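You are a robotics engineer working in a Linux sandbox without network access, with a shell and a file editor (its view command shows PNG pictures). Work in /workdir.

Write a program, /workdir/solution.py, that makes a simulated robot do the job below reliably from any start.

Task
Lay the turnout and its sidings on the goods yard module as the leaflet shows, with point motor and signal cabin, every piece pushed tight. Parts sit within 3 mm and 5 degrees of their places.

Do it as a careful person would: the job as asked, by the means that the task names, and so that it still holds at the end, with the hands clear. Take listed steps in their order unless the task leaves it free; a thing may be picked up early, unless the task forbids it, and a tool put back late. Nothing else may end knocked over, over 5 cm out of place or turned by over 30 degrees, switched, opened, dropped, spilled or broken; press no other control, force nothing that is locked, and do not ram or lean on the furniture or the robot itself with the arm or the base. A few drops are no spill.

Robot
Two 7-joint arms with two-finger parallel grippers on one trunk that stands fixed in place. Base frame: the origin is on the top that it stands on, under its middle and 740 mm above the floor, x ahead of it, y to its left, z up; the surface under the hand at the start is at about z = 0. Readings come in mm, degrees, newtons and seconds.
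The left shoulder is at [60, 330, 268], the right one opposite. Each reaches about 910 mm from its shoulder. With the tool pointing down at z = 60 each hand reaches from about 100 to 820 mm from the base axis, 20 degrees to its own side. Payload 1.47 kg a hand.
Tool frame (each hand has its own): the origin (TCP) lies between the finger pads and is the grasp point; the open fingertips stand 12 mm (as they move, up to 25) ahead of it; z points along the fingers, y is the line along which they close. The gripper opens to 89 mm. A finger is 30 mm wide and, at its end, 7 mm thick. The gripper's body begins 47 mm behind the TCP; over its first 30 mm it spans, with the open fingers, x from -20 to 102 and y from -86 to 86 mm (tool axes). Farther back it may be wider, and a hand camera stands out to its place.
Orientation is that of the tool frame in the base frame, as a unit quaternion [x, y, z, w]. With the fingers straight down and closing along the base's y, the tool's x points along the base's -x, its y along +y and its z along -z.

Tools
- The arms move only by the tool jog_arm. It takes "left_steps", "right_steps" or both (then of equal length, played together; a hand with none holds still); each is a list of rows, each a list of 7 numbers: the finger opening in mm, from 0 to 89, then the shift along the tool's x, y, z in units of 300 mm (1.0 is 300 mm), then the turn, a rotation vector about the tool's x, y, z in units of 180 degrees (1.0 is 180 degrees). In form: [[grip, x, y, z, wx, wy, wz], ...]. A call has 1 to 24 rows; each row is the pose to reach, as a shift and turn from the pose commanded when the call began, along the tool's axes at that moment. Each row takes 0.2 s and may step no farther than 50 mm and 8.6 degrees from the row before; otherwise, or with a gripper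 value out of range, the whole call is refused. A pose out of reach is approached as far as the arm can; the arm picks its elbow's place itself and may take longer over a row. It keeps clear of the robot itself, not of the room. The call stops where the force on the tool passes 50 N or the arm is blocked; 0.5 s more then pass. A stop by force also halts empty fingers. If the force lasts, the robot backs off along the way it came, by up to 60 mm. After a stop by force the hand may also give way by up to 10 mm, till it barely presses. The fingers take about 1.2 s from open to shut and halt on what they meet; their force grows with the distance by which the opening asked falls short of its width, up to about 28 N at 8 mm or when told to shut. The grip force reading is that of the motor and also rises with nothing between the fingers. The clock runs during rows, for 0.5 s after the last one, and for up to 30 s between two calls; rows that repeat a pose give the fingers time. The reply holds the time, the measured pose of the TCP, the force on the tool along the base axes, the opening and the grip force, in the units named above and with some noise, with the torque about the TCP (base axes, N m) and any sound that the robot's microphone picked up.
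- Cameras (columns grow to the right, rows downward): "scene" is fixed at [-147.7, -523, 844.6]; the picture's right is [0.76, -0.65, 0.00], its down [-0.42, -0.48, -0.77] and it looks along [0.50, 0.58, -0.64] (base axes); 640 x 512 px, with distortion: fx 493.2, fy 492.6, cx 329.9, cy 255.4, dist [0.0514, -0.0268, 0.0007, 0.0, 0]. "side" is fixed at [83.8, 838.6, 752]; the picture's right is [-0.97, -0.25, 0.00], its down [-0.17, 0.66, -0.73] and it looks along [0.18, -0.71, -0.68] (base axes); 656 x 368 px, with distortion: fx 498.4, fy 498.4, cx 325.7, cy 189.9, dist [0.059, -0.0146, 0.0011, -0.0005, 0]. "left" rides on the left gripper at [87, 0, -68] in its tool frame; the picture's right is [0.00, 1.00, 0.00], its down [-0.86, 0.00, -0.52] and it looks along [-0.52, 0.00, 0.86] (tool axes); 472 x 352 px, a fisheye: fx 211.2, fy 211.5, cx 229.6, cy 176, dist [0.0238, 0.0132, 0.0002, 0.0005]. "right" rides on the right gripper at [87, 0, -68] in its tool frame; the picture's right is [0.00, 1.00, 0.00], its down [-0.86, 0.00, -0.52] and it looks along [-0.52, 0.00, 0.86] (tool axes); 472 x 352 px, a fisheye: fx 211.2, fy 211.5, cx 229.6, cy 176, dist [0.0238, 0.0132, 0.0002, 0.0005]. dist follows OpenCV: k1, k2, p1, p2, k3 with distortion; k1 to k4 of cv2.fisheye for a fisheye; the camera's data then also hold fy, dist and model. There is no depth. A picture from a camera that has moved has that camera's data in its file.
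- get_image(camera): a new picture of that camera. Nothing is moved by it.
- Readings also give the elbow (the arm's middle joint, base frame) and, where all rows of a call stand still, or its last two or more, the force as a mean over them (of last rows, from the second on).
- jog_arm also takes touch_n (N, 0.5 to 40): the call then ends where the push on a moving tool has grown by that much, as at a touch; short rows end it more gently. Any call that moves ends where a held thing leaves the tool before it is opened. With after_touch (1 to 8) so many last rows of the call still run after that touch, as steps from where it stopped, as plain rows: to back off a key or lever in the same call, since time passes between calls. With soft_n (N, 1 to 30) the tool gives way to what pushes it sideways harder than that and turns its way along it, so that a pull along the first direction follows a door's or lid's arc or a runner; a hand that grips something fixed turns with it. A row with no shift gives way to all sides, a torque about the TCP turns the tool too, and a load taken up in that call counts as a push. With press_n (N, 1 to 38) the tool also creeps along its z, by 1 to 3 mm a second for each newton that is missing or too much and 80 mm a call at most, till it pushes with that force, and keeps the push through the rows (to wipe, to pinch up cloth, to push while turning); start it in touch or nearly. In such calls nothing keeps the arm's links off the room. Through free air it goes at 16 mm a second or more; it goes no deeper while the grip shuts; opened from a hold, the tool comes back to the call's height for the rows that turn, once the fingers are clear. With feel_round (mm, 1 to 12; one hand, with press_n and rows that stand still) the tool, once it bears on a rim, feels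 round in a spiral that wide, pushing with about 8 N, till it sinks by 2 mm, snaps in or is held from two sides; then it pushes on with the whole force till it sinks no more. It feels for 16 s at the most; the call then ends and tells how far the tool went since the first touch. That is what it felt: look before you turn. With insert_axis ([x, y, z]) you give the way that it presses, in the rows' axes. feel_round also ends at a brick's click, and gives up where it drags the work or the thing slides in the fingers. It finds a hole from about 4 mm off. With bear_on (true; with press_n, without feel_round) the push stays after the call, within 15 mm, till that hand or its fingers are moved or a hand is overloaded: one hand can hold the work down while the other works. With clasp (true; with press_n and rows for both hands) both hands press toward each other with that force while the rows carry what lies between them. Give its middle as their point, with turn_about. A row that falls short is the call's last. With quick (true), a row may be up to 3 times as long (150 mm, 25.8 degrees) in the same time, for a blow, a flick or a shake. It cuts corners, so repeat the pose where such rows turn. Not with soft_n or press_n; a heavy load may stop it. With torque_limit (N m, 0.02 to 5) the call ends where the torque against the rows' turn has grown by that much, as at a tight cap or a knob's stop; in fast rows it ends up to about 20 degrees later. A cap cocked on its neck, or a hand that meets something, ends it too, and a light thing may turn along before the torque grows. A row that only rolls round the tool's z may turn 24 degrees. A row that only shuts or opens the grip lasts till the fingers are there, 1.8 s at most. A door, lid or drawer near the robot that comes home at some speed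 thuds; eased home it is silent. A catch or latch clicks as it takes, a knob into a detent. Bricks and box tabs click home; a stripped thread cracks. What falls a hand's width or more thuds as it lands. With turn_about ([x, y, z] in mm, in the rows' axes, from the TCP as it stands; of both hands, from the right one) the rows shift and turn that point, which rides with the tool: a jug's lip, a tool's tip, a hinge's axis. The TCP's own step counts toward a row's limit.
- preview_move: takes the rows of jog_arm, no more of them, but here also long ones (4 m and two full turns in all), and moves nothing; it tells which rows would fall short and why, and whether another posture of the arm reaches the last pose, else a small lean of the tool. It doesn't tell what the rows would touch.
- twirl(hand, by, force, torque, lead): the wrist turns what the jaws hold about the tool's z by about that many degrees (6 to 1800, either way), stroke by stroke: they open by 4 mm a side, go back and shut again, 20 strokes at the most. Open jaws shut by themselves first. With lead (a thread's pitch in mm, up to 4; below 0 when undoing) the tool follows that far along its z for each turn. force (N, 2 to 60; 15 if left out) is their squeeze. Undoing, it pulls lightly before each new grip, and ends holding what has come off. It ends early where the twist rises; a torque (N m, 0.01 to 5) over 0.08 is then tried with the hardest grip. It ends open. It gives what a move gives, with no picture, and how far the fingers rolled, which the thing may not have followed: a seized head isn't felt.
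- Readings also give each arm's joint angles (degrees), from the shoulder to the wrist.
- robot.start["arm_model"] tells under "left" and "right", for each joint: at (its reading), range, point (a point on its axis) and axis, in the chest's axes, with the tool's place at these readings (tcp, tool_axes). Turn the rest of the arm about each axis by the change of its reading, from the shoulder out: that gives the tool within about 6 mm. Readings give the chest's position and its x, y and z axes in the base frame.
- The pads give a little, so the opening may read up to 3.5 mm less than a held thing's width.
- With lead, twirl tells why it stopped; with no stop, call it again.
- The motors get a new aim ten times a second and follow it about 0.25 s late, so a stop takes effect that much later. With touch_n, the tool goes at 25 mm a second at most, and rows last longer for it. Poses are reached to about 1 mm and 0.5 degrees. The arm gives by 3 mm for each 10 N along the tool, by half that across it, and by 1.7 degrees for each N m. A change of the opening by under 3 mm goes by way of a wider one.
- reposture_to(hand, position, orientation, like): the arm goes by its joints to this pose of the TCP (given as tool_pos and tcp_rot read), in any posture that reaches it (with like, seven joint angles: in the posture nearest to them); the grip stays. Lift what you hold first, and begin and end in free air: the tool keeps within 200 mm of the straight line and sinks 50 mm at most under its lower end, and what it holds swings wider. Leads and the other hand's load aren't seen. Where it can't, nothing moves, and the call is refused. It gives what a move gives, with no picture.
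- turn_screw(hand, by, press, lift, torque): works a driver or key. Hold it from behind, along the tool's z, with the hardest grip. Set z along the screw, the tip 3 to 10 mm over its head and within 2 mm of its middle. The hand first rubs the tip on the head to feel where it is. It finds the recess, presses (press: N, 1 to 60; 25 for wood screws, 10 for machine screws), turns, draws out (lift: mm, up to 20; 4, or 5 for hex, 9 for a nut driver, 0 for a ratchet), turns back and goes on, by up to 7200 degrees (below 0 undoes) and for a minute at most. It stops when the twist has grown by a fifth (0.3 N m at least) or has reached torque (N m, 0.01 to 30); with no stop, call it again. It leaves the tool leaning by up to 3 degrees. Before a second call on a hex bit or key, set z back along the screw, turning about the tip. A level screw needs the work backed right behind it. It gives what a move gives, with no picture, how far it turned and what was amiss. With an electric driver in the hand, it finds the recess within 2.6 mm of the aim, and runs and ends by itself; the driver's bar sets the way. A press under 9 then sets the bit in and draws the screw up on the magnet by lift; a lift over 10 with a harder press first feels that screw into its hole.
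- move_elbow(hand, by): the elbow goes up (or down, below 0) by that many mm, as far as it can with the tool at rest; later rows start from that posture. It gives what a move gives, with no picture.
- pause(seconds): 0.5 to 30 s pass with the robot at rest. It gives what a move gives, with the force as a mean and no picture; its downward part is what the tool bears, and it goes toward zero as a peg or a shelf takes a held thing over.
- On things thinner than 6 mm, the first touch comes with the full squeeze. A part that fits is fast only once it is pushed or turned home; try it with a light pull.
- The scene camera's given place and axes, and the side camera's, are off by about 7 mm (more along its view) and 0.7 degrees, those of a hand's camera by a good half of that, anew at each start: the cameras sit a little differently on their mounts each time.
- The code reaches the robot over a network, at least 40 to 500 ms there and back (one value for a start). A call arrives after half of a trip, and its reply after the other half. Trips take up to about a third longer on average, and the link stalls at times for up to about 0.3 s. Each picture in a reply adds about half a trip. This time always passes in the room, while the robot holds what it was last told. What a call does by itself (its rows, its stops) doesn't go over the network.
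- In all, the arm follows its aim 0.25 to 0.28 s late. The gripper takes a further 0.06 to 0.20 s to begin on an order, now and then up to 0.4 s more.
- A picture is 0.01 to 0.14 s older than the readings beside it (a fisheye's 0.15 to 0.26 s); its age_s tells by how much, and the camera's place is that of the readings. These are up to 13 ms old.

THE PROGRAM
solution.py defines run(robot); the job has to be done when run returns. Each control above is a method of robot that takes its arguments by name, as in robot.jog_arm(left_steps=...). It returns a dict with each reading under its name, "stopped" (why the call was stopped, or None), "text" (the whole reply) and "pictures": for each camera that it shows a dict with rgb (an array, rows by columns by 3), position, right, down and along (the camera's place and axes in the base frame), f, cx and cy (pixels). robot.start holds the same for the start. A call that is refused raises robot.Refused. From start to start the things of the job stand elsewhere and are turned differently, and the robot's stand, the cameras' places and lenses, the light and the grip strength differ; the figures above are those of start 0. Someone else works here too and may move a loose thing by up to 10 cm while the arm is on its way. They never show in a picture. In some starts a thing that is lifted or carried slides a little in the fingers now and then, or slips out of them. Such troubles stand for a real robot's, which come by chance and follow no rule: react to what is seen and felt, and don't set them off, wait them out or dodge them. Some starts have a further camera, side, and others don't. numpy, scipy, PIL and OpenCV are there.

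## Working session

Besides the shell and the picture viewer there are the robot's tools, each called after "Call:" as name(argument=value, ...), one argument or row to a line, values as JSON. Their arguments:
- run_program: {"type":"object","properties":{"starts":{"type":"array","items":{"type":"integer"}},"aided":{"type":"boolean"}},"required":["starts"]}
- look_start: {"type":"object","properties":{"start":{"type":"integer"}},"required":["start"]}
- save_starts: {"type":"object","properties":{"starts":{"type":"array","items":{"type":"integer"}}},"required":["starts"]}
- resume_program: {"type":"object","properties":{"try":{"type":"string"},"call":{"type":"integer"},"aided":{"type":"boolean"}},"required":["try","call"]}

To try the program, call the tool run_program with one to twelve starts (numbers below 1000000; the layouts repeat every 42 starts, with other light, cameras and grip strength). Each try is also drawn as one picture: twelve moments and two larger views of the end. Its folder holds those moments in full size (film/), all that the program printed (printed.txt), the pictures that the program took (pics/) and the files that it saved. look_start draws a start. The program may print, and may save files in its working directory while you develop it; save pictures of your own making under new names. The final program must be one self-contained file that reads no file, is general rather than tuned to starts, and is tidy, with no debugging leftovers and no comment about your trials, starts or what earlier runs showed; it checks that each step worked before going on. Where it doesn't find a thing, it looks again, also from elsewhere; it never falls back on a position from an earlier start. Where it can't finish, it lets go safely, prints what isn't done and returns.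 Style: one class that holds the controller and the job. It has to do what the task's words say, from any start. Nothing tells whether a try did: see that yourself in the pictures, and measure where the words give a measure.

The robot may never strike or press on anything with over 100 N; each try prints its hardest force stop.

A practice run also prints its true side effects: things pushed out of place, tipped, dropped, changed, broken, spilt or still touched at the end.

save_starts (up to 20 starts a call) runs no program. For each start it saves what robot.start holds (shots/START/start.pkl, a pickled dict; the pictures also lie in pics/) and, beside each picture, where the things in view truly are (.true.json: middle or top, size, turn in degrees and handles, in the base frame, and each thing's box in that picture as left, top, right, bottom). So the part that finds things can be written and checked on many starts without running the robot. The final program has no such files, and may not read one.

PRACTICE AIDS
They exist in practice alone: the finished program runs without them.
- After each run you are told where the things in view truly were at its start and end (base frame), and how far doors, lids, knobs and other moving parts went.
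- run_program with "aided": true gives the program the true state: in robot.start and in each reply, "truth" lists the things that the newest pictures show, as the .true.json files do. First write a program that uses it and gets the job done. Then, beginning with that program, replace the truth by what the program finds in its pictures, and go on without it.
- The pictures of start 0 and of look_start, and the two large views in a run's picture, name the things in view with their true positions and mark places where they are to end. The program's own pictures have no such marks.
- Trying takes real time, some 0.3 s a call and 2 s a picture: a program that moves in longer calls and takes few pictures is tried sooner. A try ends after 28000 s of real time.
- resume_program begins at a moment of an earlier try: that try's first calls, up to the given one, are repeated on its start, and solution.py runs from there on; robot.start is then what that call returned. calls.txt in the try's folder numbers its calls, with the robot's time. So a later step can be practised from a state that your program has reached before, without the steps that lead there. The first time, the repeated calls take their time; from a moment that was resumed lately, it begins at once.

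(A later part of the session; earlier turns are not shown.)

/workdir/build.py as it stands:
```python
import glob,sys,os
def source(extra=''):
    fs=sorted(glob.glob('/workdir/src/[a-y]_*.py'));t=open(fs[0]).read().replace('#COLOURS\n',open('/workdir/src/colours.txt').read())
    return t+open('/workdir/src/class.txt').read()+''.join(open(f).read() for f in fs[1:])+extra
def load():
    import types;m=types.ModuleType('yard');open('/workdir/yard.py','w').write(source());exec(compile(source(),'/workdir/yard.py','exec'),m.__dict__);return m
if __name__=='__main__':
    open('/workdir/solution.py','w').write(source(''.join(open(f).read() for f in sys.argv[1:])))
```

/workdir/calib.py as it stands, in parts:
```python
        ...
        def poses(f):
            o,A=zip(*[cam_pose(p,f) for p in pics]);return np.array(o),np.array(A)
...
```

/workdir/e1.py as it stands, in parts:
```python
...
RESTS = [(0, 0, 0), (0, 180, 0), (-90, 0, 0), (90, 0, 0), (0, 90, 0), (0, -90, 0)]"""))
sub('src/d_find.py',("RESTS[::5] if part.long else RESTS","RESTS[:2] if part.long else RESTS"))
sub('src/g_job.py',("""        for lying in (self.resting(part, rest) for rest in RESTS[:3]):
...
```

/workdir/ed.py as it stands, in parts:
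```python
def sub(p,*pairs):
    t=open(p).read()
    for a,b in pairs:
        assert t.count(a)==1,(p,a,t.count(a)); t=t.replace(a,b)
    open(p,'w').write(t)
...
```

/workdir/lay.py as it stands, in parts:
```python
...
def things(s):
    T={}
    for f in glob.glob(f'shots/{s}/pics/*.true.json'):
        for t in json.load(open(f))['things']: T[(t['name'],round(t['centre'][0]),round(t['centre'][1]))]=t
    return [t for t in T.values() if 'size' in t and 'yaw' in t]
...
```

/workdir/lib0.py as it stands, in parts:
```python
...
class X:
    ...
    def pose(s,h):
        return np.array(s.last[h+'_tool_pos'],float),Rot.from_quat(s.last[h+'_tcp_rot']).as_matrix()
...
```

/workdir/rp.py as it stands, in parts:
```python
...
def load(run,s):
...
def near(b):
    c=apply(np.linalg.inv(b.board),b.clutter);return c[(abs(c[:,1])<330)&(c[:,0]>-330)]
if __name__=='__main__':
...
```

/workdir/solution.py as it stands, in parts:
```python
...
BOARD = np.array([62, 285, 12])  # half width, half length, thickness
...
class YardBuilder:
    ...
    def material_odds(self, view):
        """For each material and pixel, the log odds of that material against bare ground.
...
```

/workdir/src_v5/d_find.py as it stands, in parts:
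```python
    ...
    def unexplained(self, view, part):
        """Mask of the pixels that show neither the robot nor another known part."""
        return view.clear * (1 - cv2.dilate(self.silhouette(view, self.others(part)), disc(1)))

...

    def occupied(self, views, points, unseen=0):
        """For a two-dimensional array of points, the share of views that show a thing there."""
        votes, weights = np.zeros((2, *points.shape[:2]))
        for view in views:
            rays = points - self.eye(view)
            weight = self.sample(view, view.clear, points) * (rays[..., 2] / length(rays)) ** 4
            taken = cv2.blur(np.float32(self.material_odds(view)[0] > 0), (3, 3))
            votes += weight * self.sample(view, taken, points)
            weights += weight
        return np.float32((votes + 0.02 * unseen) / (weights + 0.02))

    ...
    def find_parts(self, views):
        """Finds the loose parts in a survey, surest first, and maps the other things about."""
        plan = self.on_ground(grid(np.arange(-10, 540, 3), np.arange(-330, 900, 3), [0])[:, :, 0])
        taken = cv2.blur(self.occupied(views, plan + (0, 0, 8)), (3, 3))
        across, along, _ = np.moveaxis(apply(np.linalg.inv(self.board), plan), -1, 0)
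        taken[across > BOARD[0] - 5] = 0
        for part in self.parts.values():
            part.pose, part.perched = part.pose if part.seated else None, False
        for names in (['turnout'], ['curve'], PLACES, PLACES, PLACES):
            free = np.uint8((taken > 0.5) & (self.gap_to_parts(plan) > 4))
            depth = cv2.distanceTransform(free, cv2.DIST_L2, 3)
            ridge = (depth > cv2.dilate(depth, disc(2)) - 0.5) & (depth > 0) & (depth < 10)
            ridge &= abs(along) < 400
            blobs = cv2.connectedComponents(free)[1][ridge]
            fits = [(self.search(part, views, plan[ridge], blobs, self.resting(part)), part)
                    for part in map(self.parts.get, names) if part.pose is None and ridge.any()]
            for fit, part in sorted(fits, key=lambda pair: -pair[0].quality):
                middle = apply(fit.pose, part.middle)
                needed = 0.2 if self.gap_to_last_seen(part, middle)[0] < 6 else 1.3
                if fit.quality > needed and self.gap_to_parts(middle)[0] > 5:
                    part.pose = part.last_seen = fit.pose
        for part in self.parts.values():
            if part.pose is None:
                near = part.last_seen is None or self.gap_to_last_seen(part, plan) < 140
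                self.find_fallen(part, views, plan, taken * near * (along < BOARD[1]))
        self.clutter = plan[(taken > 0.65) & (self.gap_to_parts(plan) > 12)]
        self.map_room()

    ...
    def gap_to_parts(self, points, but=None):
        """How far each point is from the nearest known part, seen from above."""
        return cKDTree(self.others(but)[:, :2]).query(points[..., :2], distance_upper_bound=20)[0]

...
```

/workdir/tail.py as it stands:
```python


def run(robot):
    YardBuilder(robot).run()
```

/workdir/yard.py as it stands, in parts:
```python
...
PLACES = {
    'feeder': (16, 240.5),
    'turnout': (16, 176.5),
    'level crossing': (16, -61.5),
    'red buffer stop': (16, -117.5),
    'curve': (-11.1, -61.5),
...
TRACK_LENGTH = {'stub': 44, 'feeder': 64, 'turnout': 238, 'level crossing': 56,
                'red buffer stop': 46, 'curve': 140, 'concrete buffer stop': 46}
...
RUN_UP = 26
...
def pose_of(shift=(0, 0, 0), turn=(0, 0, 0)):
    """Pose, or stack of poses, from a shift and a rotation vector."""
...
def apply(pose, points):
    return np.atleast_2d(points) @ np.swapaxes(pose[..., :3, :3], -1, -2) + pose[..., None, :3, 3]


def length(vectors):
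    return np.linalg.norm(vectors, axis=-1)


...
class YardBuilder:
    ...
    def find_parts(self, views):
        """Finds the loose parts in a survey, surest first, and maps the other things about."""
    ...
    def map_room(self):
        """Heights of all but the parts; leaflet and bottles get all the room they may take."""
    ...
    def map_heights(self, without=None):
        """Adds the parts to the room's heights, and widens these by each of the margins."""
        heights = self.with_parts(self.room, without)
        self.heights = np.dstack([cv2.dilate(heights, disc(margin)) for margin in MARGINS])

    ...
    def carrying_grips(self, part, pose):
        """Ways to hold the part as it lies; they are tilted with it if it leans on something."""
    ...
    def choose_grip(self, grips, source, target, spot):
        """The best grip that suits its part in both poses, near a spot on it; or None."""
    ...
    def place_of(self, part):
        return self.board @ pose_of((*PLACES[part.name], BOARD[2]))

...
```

View /workdir/chk37_clutter.png

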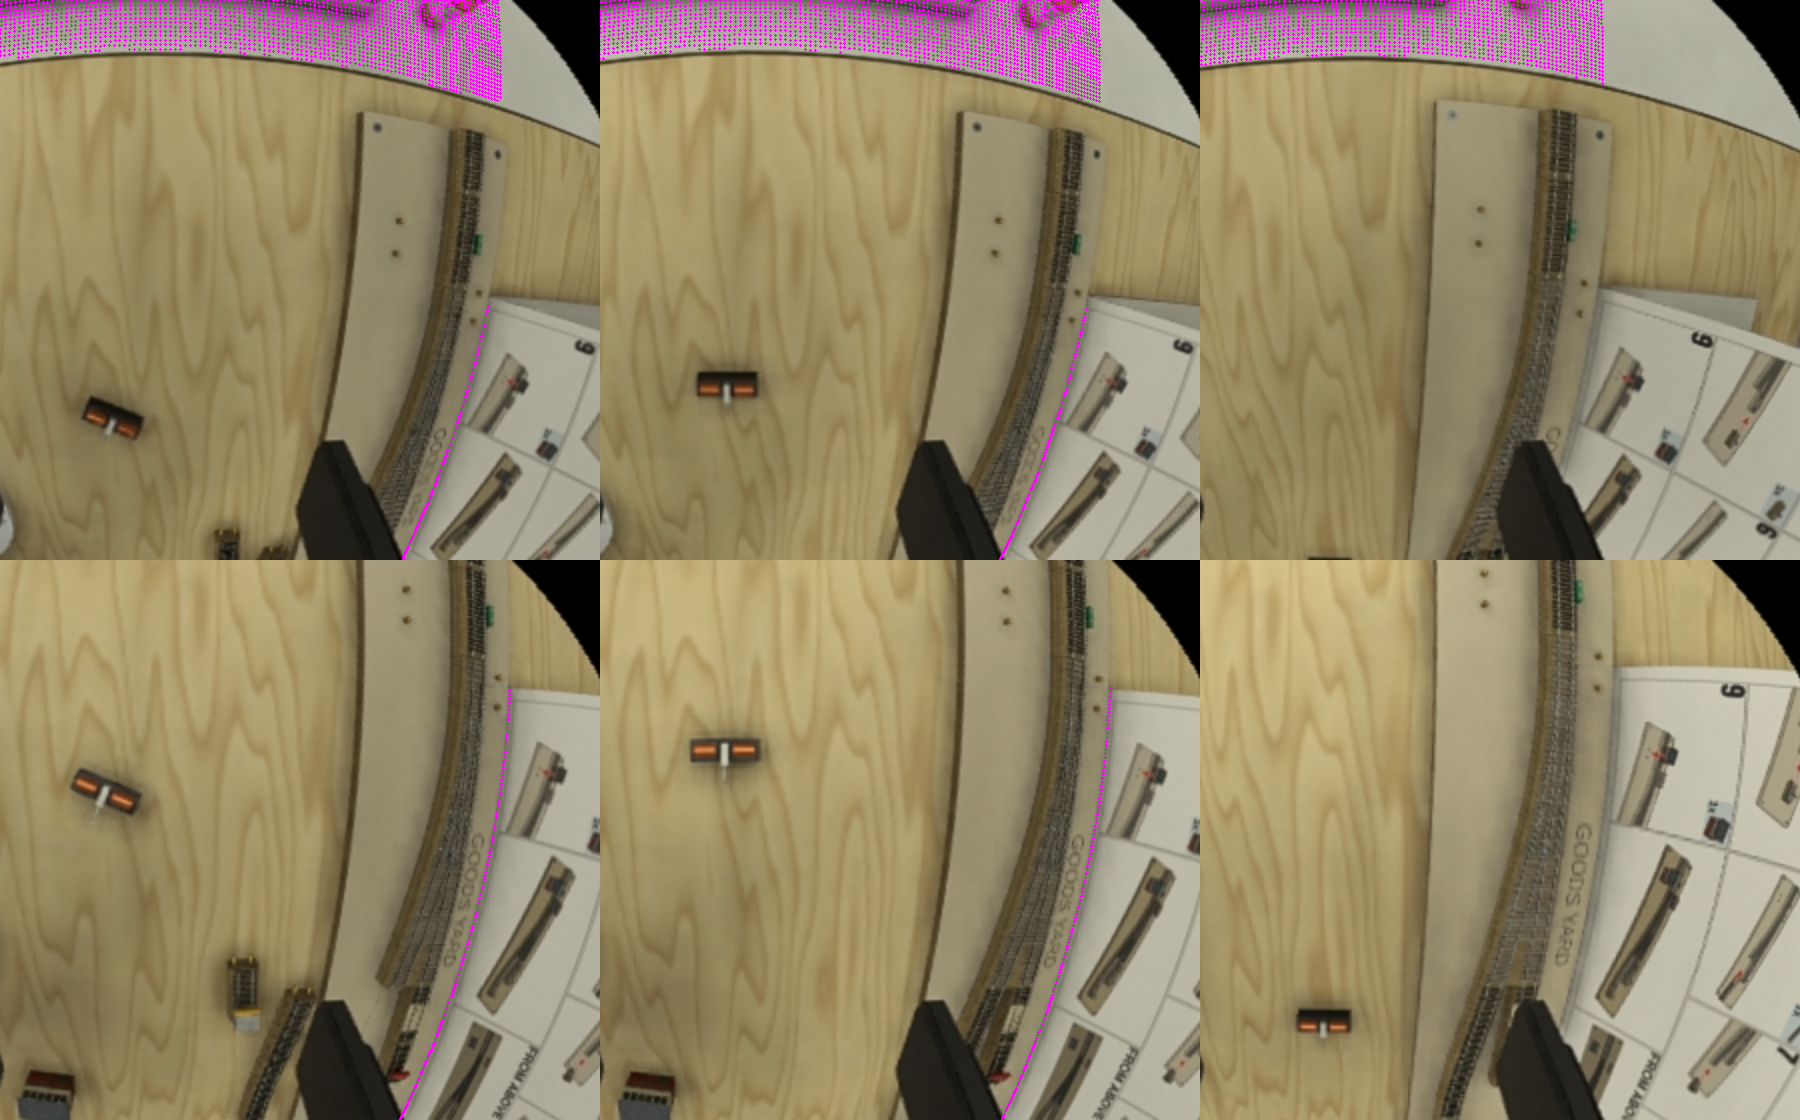

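```bash
cd /workdir && python - <<'E'
from ed import sub
sub('src/d_find.py',("""        self.clutter = plan[(taken > 0.65) & (self.gap_to_parts(plan) > 12)]
""","""        before_leaflet = (across > BOARD[0] - 22) & (abs(along) < BOARD[1])
        self.clutter = plan[(taken > 0.65) & (self.gap_to_parts(plan) > 12) & ~before_leaflet]
"""))
sub('rp.py',("return c[(abs(c[:,1])<330)&(c[:,0]>-330)]","return c[(abs(c[:,1])<300)&(c[:,0]>-330)][:12]"))
E
OMP_NUM_THREADS=1 python rp.py | cut -c1-400; python build.py tail.py; wc -l solution.py; awk 'length>100' solution.py | wc -l; diff solution.py runs/044_start37/solution.py; cp -r src src_v6
```

```text
[440.43440059 367.75201004]
0 [[-318. -182.    0.]
 [-318. -179.    0.]
 [-318. -176.    0.]
 [-318. -173.    0.]
 [-318. -170.    0.]
 [-315. -170.    0.]
 [-315. -167.    0.]]
1 []
2 []
3 [[-324.0, -182.0, 0.0], [-324.0, -179.0, 0.0], [-324.0, -176.0, 0.0], [-321.0, -185.0, 0.0], [-321.0, -182.0, 0.0], [-321.0, -179.0, 0.0], [-321.0, -176.0, 0.0], [-321.0, -173.0, 0.0], [-318.0, -185.0, 0.0], [-318.0, -182.0, 0.0], [-318.0, -179.0, 0.0], [-318.0, -176.0, 0.0]]
1386 solution.py
0
655,656c655
<         before_leaflet = (across > BOARD[0] - 22) & (abs(along) < BOARD[1])
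<         self.clutter = plan[(taken > 0.65) & (self.gap_to_parts(plan) > 12) & ~before_leaflet]
---
>         self.clutter = plan[(taken > 0.65) & (self.gap_to_parts(plan) > 12)]
```

Call:
save_starts(
  starts=[30,31,32,33,34,35,36,38,39,40,41],
)

```text
shots/30: start.pkl, pics/000_scene.true.json, pics/000_right.true.json, pics/000_left.true.json, pics/000_side.true.json
shots/31: start.pkl, pics/000_scene.true.json, pics/000_right.true.json, pics/000_left.true.json, pics/000_side.true.json
shots/32: start.pkl, pics/000_scene.true.json, pics/000_right.true.json, pics/000_left.true.json, pics/000_side.true.json
shots/33: start.pkl, pics/000_scene.true.json, pics/000_right.true.json, pics/000_left.true.json, pics/000_side.true.json
shots/34: start.pkl, pics/000_scene.true.json, pics/000_right.true.json, pics/000_left.true.json, pics/000_side.true.json
shots/35: start.pkl, pics/000_scene.true.json, pics/000_right.true.json, pics/000_left.true.json, pics/000_side.true.json
shots/36: start.pkl, pics/000_scene.true.json, pics/000_right.true.json, pics/000_left.true.json, pics/000_side.true.json
shots/38: start.pkl, pics/000_scene.true.json, pics/000_right.true.json, pics/000_left.true.json, pics/000_side.true.json
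shots/39: start.pkl, pics/000_scene.true.json, pics/000_right.true.json, pics/000_left.true.json, pics/000_side.true.json
shots/40: start.pkl, pics/000_scene.true.json, pics/000_right.true.json, pics/000_left.true.json, pics/000_side.true.json
shots/41: start.pkl, pics/000_scene.true.json, pics/000_right.true.json, pics/000_left.true.json, pics/000_side.true.json
```

```bash
cd /workdir && cat > rp2.py <<'E'
from rp import *
for s in map(int,sys.argv[1:]):
    run=glob.glob(f'runs/04[34]_start{s}')[0]
    b,view,V,ns=load(run,s);b.find_parts(V[:7])
    c=apply(np.linalg.inv(b.board),b.clutter);inner=(abs(c[:,1])<300)&(b.clutter[:,0]>30)
    full=b.clutter;poses={n:b.parts[n].pose for n in PLACES};res=[]
    for cl in ((full,full[~inner]) if inner.any() else ()):
        b.clutter=cl
        for n in PLACES:b.parts[n].pose=poses[n]
        b.map_room();r=[]
        for n in PLACES:
            p=b.parts[n];pl=b.place_of(p);tg=pl@pose_of((-RUN_UP/6*(n=='curve'),-RUN_UP,0)) if n in TRACK_LENGTH else pl
            if length(full[inner]-p.pose[:3,3]).min()<150:
                b.map_heights(p);g=b.choose_grip(b.carrying_grips(p,p.pose),p.pose,tg,p.middle);r.append('%s %.1f'%(n[:3],g.cost if g else 99))
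            p.pose=pl
        res.append(' '.join(r))
    print(s,inner.sum(),full[inner].mean(0).round() if inner.any() else '','cabin',poses['signal cabin'][:2,3].round(),' || '.join(res),flush=True)
E
export OMP_NUM_THREADS=1; (python rp2.py 30 31 32 33 34 35 > o1.txt 2>&1 & python rp2.py 36 37 38 39 40 41 > o2.txt 2>&1; wait); cat o1.txt o2.txt | cut -c1-250
```

```text
30 5 [132. 252.   0.] cabin [166. 259.] con 2.1 sig 4.3 || con 2.1 sig 3.1
31 5 [134. 387.   0.] cabin [170. 388.] fee 2.2 sig 3.3 || fee 2.2 sig 2.3
32 0  cabin [147.  69.] 
33 7 [151. 548.   0.] cabin [178. 552.] fee 1.3 lev 2.6 poi 8.9 sig 3.0 || fee 1.3 lev 2.6 poi 8.9 sig 2.0
34 0  cabin [231. 414.] 
35 7 [139. 402.   0.] cabin [166. 399.] fee 1.8 lev 3.0 red 2.5 sig 6.9 || fee 1.8 lev 3.0 red 2.5 sig 2.7
36 0  cabin [192. 251.] 
37 7 [123. 194.   0.] cabin [159. 192.] red 2.7 sig 3.7 || red 2.7 sig 2.7
38 2 [161. -58.   0.] cabin [190. -38.] con 1.4 sig 3.0 || con 1.4 sig 2.0
39 0  cabin [244. 431.] 
40 1 [140. 111.   0.] cabin [175. 105.] lev 1.3 sig 2.9 || lev 1.3 sig 1.8
41 32 [ 78. 205.   0.] cabin [108. 208.] red 1.6 poi 99.0 sig 7.6 || red 1.6 poi 99.0 sig 6.6
```

```bash
cd /workdir && python - <<'E'
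from ed import sub
sub('src/d_find.py',('''    def occupied(self, views, points, unseen=0):
        """For a two-dimensional array of points, the share of views that show a thing there."""
''','''    def occupied(self, views, points, unseen=0, unknown=False):
        """For a two-dimensional array of points, the share of views that show a thing there.

        With unknown, the known parts do not count as things.
        """
'''),('''            taken = cv2.blur(np.float32(self.material_odds(view)[0] > 0), (3, 3))
''','''            things = np.float32(self.material_odds(view)[0] > 0)
            taken = cv2.blur(things * self.unexplained(view, None) if unknown else things, (3, 3))
'''),('''        before_leaflet = (across > BOARD[0] - 22) & (abs(along) < BOARD[1])
''','''        taken = np.minimum(taken, self.occupied(views, plan + (0, 0, 8), unknown=True))
        before_leaflet = (across > BOARD[0] - 22) & (abs(along) < BOARD[1])
'''))
sub('rp2.py',("print(s,inner.sum(),","print(s,len(full),inner.sum(),"))
E
export OMP_NUM_THREADS=1; (python rp2.py 30 31 33 35 > o1.txt 2>&1 & python rp2.py 37 38 40 41 > o2.txt 2>&1; wait); cat o1.txt o2.txt | cut -c1-250; python rp.py | cut -c1-300;  python build.py tail.py; wc -l solution.py; awk 'length>100' solution.py | wc -l; rm -rf src_v6; cp -r src src_v6
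```

```text
30 15195 0  cabin [166. 259.] 
31 22997 0  cabin [170. 388.] 
33 13871 0  cabin [178. 552.] 
35 18768 0  cabin [166. 399.] 
37 14551 0  cabin [159. 192.] 
38 22142 0  cabin [190. -38.] 
40 24531 0  cabin [175. 105.] 
41 17128 0  cabin [108. 208.] 
[440.43440059 367.75201004]
0 []
1 []
2 []
3 []
1391 solution.py
0
```

```bash
cd /workdir && OMP_NUM_THREADS=1 python - <<'E'
from rp import *
for s in (34,40):
    b,view,V,ns=load(glob.glob(f'runs/04[34]_start{s}')[0],s);b.find_parts(V[:7])
    new=b.clutter;room=b.room.copy()
    occ=b.occupied;b.occupied=lambda v,p,unseen=0,unknown=False: occ(v,p,unseen)*0+1 if unknown else occ(v,p,unseen)
    b.find_parts(V[:7]);old=b.clutter
    f=lambda c:((c[:,1]<b.board[1,3])&(c[:,0]>150)).sum()
    d=cv2.distanceTransform(np.uint8(room<65),cv2.DIST_L2,3)[b.room!=room]
    print(s,'viaduct cells old/new',f(old),f(new),'map cells changed',len(d),'farthest from a mapped thing',d.max() if len(d) else 0)
E
```

```text
34 viaduct cells old/new 2994 2973 map cells changed 212 farthest from a mapped thing 4.1079
40 viaduct cells old/new 931 920 map cells changed 135 farthest from a mapped thing 118.30056
```

Call:
run_program(
  starts=[79,83,75,121,130,170],
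)

```text
start 79: the program ran to its end; ended at 686 s after 350 calls; force stops 0; side effects: none; picture: runs/047_start79/film.png
truly, at the start (base frame, mm): feeder track section middle [153.0, 548.0, 10.0], turned -24.0 degrees; turnout section middle [312.0, 512.0, 9.0], turned 4.0 degrees; level crossing section middle [239.0, 332.0, 9.0], turned 28.0 degrees; red buffer stop middle [229.0, 243.0, 13.0], turned -21.0 degrees; curved track section middle [349.0, 225.0, 9.0], turned -3.0 degrees; concrete buffer stop middle [296.0, 222.0, 14.0], turned 3.0 degrees; point motor middle [215.0, 431.0, 9.0], turned -24.0 degrees; signal cabin middle [158.0, 192.0, 23.0], turned 175.0 degrees; pier footing middle [365.0, -13.0, 11.0], turned -91.0 degrees; pier footing middle [365.0, -74.0, 11.0], turned -91.0 degrees; pier footing middle [365.0, -137.0, 11.0], turned -93.0 degrees; girder span middle [297.0, -65.0, 8.0], turned -92.0 degrees; stone abutment middle [250.0, -14.0, 31.0], turned 94.0 degrees; grey cleaning caddy middle [187.0, 815.0, 12.0], turned -90.0 degrees; goods yard leaflet middle [602.0, 326.0, 133.0], turned -90.0 degrees; pier cap middle [365.0, -199.0, 9.0], turned -87.0 degrees
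truly, at the end (base frame, mm): feeder track section middle [456.0, 579.0, 22.0], turned 0.0 degrees; turnout section middle [442.0, 428.0, 21.0], turned 0.0 degrees; level crossing section middle [456.0, 281.0, 21.0], turned 0.0 degrees; red buffer stop middle [456.0, 230.0, 25.0], turned 0.0 degrees; curved track section middle [420.0, 239.0, 21.0], turned 0.0 degrees; concrete buffer stop middle [412.0, 146.0, 26.0], turned 0.0 degrees; point motor middle [483.0, 528.0, 21.0], turned -90.0 degrees; signal cabin middle [408.0, 572.0, 35.0], turned -90.0 degrees; oil bottle middle [437.0, 736.0, 36.0], turned -90.0 degrees; swab tube middle [437.0, 791.0, 43.0], turned -90.0 degrees; rail cleaner bottle middle [437.0, 852.0, 48.0], turned -90.0 degrees; grey cleaning caddy middle [187.0, 815.0, 12.0], turned -90.0 degrees; goods yard leaflet middle [602.0, 326.0, 133.0], turned -90.0 degrees; red polishing cloth middle [478.0, 1020.0, 21.0]
Looking again: a part has been moved.
The goods yard is laid.

start 83: the program ran to its end; ended at 610 s after 353 calls; force stops 0; side effects: none; picture: runs/047_start83/film.png
truly, at the start (base frame, mm): feeder track section middle [151.0, 510.0, 10.0], turned -27.0 degrees; turnout section middle [287.0, 368.0, 9.0], turned -4.0 degrees; level crossing section middle [215.0, 250.0, 9.0], turned -18.0 degrees; red buffer stop middle [173.0, 109.0, 13.0], turned 24.0 degrees; curved track section middle [268.0, 120.0, 9.0], turned 5.0 degrees; concrete buffer stop middle [244.0, -18.0, 14.0], turned 30.0 degrees; point motor middle [169.0, 326.0, 9.0], turned -16.0 degrees; signal cabin middle [109.0, 208.0, 23.0], turned 94.0 degrees; oil bottle middle [387.0, 636.0, 36.0], turned -90.0 degrees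; goods yard leaflet middle [614.0, 294.0, 133.0], turned -90.0 degrees; pier footing middle [315.0, -113.0, 11.0], turned -91.0 degrees; swab tube middle [387.0, 691.0, 43.0], turned -90.0 degrees; pier footing middle [315.0, -174.0, 11.0], turned -91.0 degrees; rail cleaner bottle middle [387.0, 752.0, 48.0], turned -90.0 degrees; stone abutment middle [200.0, -114.0, 31.0], turned 94.0 degrees; girder span middle [247.0, -165.0, 8.0], turned -92.0 degrees
truly, at the end (base frame, mm): feeder track section middle [406.0, 479.0, 22.0], turned 0.0 degrees; turnout section middle [393.0, 328.0, 21.0], turned 0.0 degrees; level crossing section middle [406.0, 181.0, 21.0], turned 0.0 degrees; red buffer stop middle [406.0, 130.0, 25.0], turned 0.0 degrees; curved track section middle [371.0, 139.0, 21.0], turned 0.0 degrees; concrete buffer stop middle [362.0, 46.0, 26.0], turned 0.0 degrees; point motor middle [433.0, 428.0, 21.0], turned -90.0 degrees; signal cabin middle [358.0, 472.0, 35.0], turned -90.0 degrees; goods yard leaflet middle [614.0, 294.0, 133.0], turned -90.0 degrees; oil bottle middle [387.0, 636.0, 36.0], turned -90.0 degrees; swab tube middle [387.0, 691.0, 43.0], turned -90.0 degrees; grey cleaning caddy middle [137.0, 715.0, 12.0], turned -90.0 degrees
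The goods yard is laid.

start 75: the program ran to its end; ended at 989 s after 575 calls; force stops 1, the hardest at 50 N; side effects: none; picture: runs/047_start75/film.png
truly, at the start (base frame, mm): feeder track section middle [273.0, 529.0, 10.0], turned 5.0 degrees; turnout section middle [338.0, 474.0, 9.0], turned 5.0 degrees; level crossing section middle [213.0, 407.0, 9.0], turned -19.0 degrees; red buffer stop middle [251.0, 168.0, 13.0], turned -6.0 degrees; curved track section middle [344.0, 186.0, 9.0], turned 18.0 degrees; concrete buffer stop middle [139.0, 253.0, 14.0], turned -11.0 degrees; point motor middle [101.0, 627.0, 9.0], turned 77.0 degrees; signal cabin middle [178.0, 551.0, 23.0], turned 99.0 degrees; pier footing middle [365.0, -13.0, 11.0], turned -91.0 degrees; pier footing middle [365.0, -74.0, 11.0], turned -91.0 degrees; grey cleaning caddy middle [187.0, 815.0, 12.0], turned -90.0 degrees; stone abutment middle [250.0, -14.0, 31.0], turned 94.0 degrees; pier footing middle [365.0, -137.0, 11.0], turned -93.0 degrees; girder span middle [297.0, -65.0, 8.0], turned -92.0 degrees; goods yard leaflet middle [634.0, 259.0, 133.0], turned -82.0 degrees; pier cap middle [365.0, -199.0, 9.0], turned -87.0 degrees
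truly, at the end (base frame, mm): feeder track section middle [456.0, 579.0, 22.0], turned 0.0 degrees; turnout section middle [442.0, 428.0, 21.0], turned 0.0 degrees; level crossing section middle [456.0, 281.0, 21.0], turned 0.0 degrees; red buffer stop middle [456.0, 230.0, 25.0], turned 0.0 degrees; curved track section middle [421.0, 239.0, 21.0], turned 0.0 degrees; concrete buffer stop middle [412.0, 146.0, 26.0], turned 0.0 degrees; point motor middle [483.0, 528.0, 21.0], turned -90.0 degrees; signal cabin middle [408.0, 572.0, 35.0], turned -90.0 degrees; oil bottle middle [437.0, 736.0, 36.0], turned -90.0 degrees; swab tube middle [437.0, 791.0, 43.0], turned -90.0 degrees; rail cleaner bottle middle [437.0, 852.0, 48.0], turned -90.0 degrees; grey cleaning caddy middle [187.0, 815.0, 12.0], turned -90.0 degrees; red polishing cloth middle [478.0, 1020.0, 21.0]; goods yard leaflet middle [634.0, 259.0, 133.0], turned -82.0 degrees
Looking again: the turnout slipped out of the fingers.
Looking again: the curve slipped out of the fingers.
Looking again: the point motor slipped out of the fingers.
Looking again: the point motor slipped out of the fingers.
Looking again: the point motor slipped out of the fingers.
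The goods yard is laid.

start 121: the program ran to its end; ended at 668 s after 327 calls; force stops 0; side effects: none; picture: runs/047_start121/film.png
truly, at the start (base frame, mm): feeder track section middle [153.0, 548.0, 10.0], turned -24.0 degrees; turnout section middle [312.0, 512.0, 9.0], turned 4.0 degrees; level crossing section middle [239.0, 332.0, 9.0], turned 28.0 degrees; red buffer stop middle [229.0, 243.0, 13.0], turned -21.0 degrees; curved track section middle [349.0, 225.0, 9.0], turned -3.0 degrees; concrete buffer stop middle [296.0, 222.0, 14.0], turned 3.0 degrees; point motor middle [215.0, 431.0, 9.0], turned -24.0 degrees; signal cabin middle [158.0, 192.0, 23.0], turned 175.0 degrees; goods yard leaflet middle [602.0, 326.0, 133.0], turned -90.0 degrees; pier footing middle [365.0, -13.0, 11.0], turned -91.0 degrees; pier footing middle [365.0, -74.0, 11.0], turned -91.0 degrees; pier footing middle [365.0, -137.0, 11.0], turned -93.0 degrees; stone abutment middle [250.0, -14.0, 31.0], turned 94.0 degrees; girder span middle [297.0, -65.0, 8.0], turned -92.0 degrees; oil bottle middle [437.0, 736.0, 36.0], turned -90.0 degrees; pier cap middle [365.0, -199.0, 9.0], turned -87.0 degrees
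truly, at the end (base frame, mm): feeder track section middle [456.0, 579.0, 22.0], turned 0.0 degrees; turnout section middle [442.0, 428.0, 21.0], turned 0.0 degrees; level crossing section middle [456.0, 281.0, 21.0], turned 0.0 degrees; red buffer stop middle [456.0, 230.0, 25.0], turned 0.0 degrees; curved track section middle [420.0, 239.0, 21.0], turned 0.0 degrees; concrete buffer stop middle [412.0, 146.0, 26.0], turned 0.0 degrees; point motor middle [483.0, 528.0, 21.0], turned -90.0 degrees; signal cabin middle [408.0, 573.0, 35.0], turned -90.0 degrees; oil bottle middle [437.0, 736.0, 36.0], turned -90.0 degrees; swab tube middle [437.0, 791.0, 43.0], turned -90.0 degrees; rail cleaner bottle middle [437.0, 852.0, 48.0], turned -90.0 degrees; grey cleaning caddy middle [187.0, 815.0, 12.0], turned -90.0 degrees; goods yard leaflet middle [602.0, 326.0, 133.0], turned -90.0 degrees; red polishing cloth middle [478.0, 1020.0, 21.0]
The goods yard is laid.

start 130: the program ran to its end; ended at 726 s after 388 calls; force stops 0; side effects: none; picture: runs/047_start130/film.png
truly, at the start (base frame, mm): feeder track section middle [209.0, 432.0, 10.0], turned 22.0 degrees; turnout section middle [326.0, 415.0, 9.0], turned 5.0 degrees; level crossing section middle [253.0, 255.0, 9.0], turned -22.0 degrees; red buffer stop middle [249.0, 140.0, 13.0], turned -27.0 degrees; curved track section middle [335.0, 171.0, 9.0], turned 6.0 degrees; concrete buffer stop middle [124.0, 158.0, 14.0], turned 27.0 degrees; point motor middle [222.0, 348.0, 9.0], turned 110.0 degrees; signal cabin middle [127.0, 458.0, 23.0], turned -17.0 degrees; goods yard leaflet middle [629.0, 202.0, 133.0], turned -93.0 degrees; pier footing middle [365.0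, -113.0, 11.0], turned -91.0 degrees; grey cleaning caddy middle [187.0, 715.0, 12.0], turned -90.0 degrees; stone abutment middle [250.0, -114.0, 31.0], turned 94.0 degrees; pier footing middle [365.0, -174.0, 11.0], turned -91.0 degrees; girder span middle [297.0, -165.0, 8.0], turned -92.0 degrees; swab tube middle [437.0, 691.0, 43.0], turned -90.0 degrees; rail cleaner bottle middle [437.0, 752.0, 48.0], turned -90.0 degrees
truly, at the end (base frame, mm): feeder track section middle [456.0, 479.0, 22.0], turned 0.0 degrees; turnout section middle [442.0, 328.0, 21.0], turned 0.0 degrees; level crossing section middle [456.0, 181.0, 21.0], turned 0.0 degrees; red buffer stop middle [455.0, 130.0, 25.0], turned 0.0 degrees; curved track section middle [420.0, 139.0, 21.0], turned 0.0 degrees; concrete buffer stop middle [411.0, 46.0, 26.0], turned 0.0 degrees; point motor middle [483.0, 428.0, 21.0], turned -90.0 degrees; signal cabin middle [408.0, 472.0, 35.0], turned -90.0 degrees; oil bottle middle [437.0, 636.0, 36.0], turned -90.0 degrees; swab tube middle [437.0, 691.0, 43.0], turned -90.0 degrees; rail cleaner bottle middle [437.0, 752.0, 48.0], turned -90.0 degrees; grey cleaning caddy middle [187.0, 715.0, 12.0], turned -90.0 degrees; goods yard leaflet middle [629.0, 202.0, 133.0], turned -93.0 degrees; red polishing cloth middle [478.0, 920.0, 21.0]
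Looking again: the turnout slipped out of the fingers.
Looking again: the fingers did not get down to the level crossing.
The goods yard is laid.

start 170: the program ran to its end; ended at 618 s after 387 calls; force stops 0; side effects: none; picture: runs/047_start170/film.png
truly, at the start (base frame, mm): feeder track section middle [209.0, 311.0, 10.0], turned -4.0 degrees; turnout section middle [289.0, 190.0, 9.0], turned 3.0 degrees; level crossing section middle [226.0, 145.0, 9.0], turned 1.0 degrees; red buffer stop middle [225.0, 61.0, 13.0], turned 11.0 degrees; curved track section middle [281.0, -63.0, 9.0], turned -14.0 degrees; concrete buffer stop middle [124.0, -68.0, 14.0], turned 8.0 degrees; point motor middle [164.0, 167.0, 9.0], turned 91.0 degrees; signal cabin middle [274.0, 379.0, 23.0], turned -55.0 degrees; swab tube middle [387.0, 541.0, 43.0], turned -90.0 degrees; oil bottle middle [387.0, 486.0, 36.0], turned -90.0 degrees; goods yard leaflet middle [603.0, 188.0, 133.0], turned -94.0 degrees; rail cleaner bottle middle [387.0, 602.0, 48.0], turned -90.0 degrees; grey cleaning caddy middle [137.0, 565.0, 12.0], turned -90.0 degrees; red polishing cloth middle [428.0, 771.0, 21.0]; pier footing middle [315.0, -262.0, 11.0], turned -91.0 degrees
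truly, at the end (base frame, mm): feeder track section middle [406.0, 329.0, 22.0], turned 0.0 degrees; turnout section middle [392.0, 178.0, 21.0], turned 0.0 degrees; level crossing section middle [406.0, 31.0, 21.0], turned 0.0 degrees; red buffer stop middle [406.0, -20.0, 25.0], turned 0.0 degrees; curved track section middle [371.0, -11.0, 21.0], turned 0.0 degrees; concrete buffer stop middle [362.0, -104.0, 26.0], turned 0.0 degrees; point motor middle [433.0, 278.0, 21.0], turned -90.0 degrees; signal cabin middle [358.0, 323.0, 35.0], turned -90.0 degrees; oil bottle middle [387.0, 486.0, 36.0], turned -90.0 degrees; swab tube middle [387.0, 541.0, 43.0], turned -90.0 degrees; rail cleaner bottle middle [387.0, 602.0, 48.0], turned -90.0 degrees; goods yard leaflet middle [603.0, 188.0, 133.0], turned -94.0 degrees; grey cleaning caddy middle [137.0, 565.0, 12.0], turned -90.0 degrees; red polishing cloth middle [428.0, 771.0, 21.0]
Looking again: the fingers did not get down to the turnout.
Looking again: the curve slipped out of the fingers.
The goods yard is laid.
```

View /workdir/runs/047_start75/film.png

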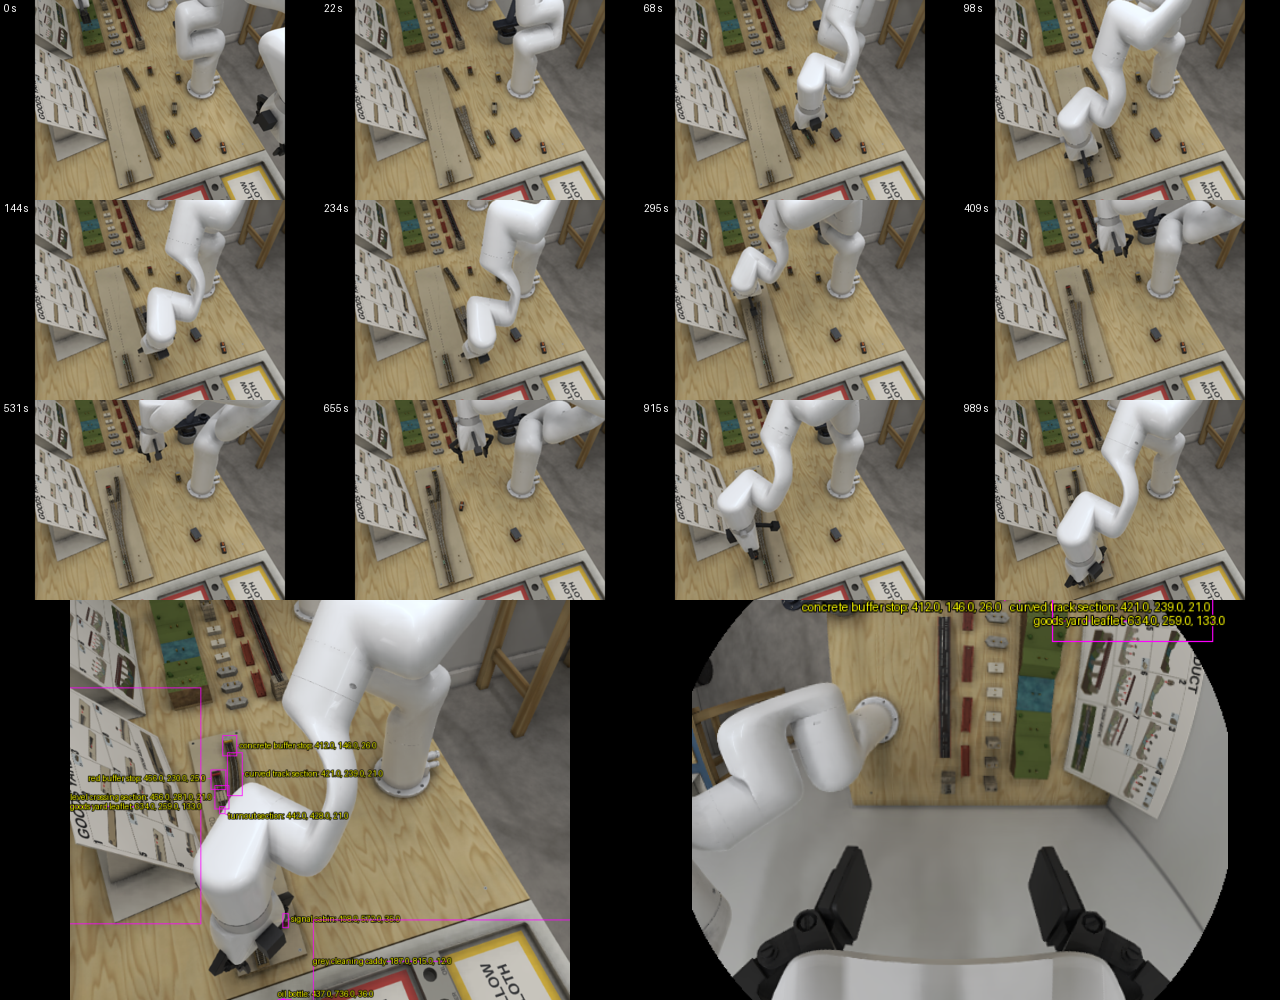

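```bash
cd /workdir && awk 'NF>4' runs/047_start75/calls.txt | cut -c1-200 | grep -v "as much as was asked" | head -20
```

```text
(no output)
```

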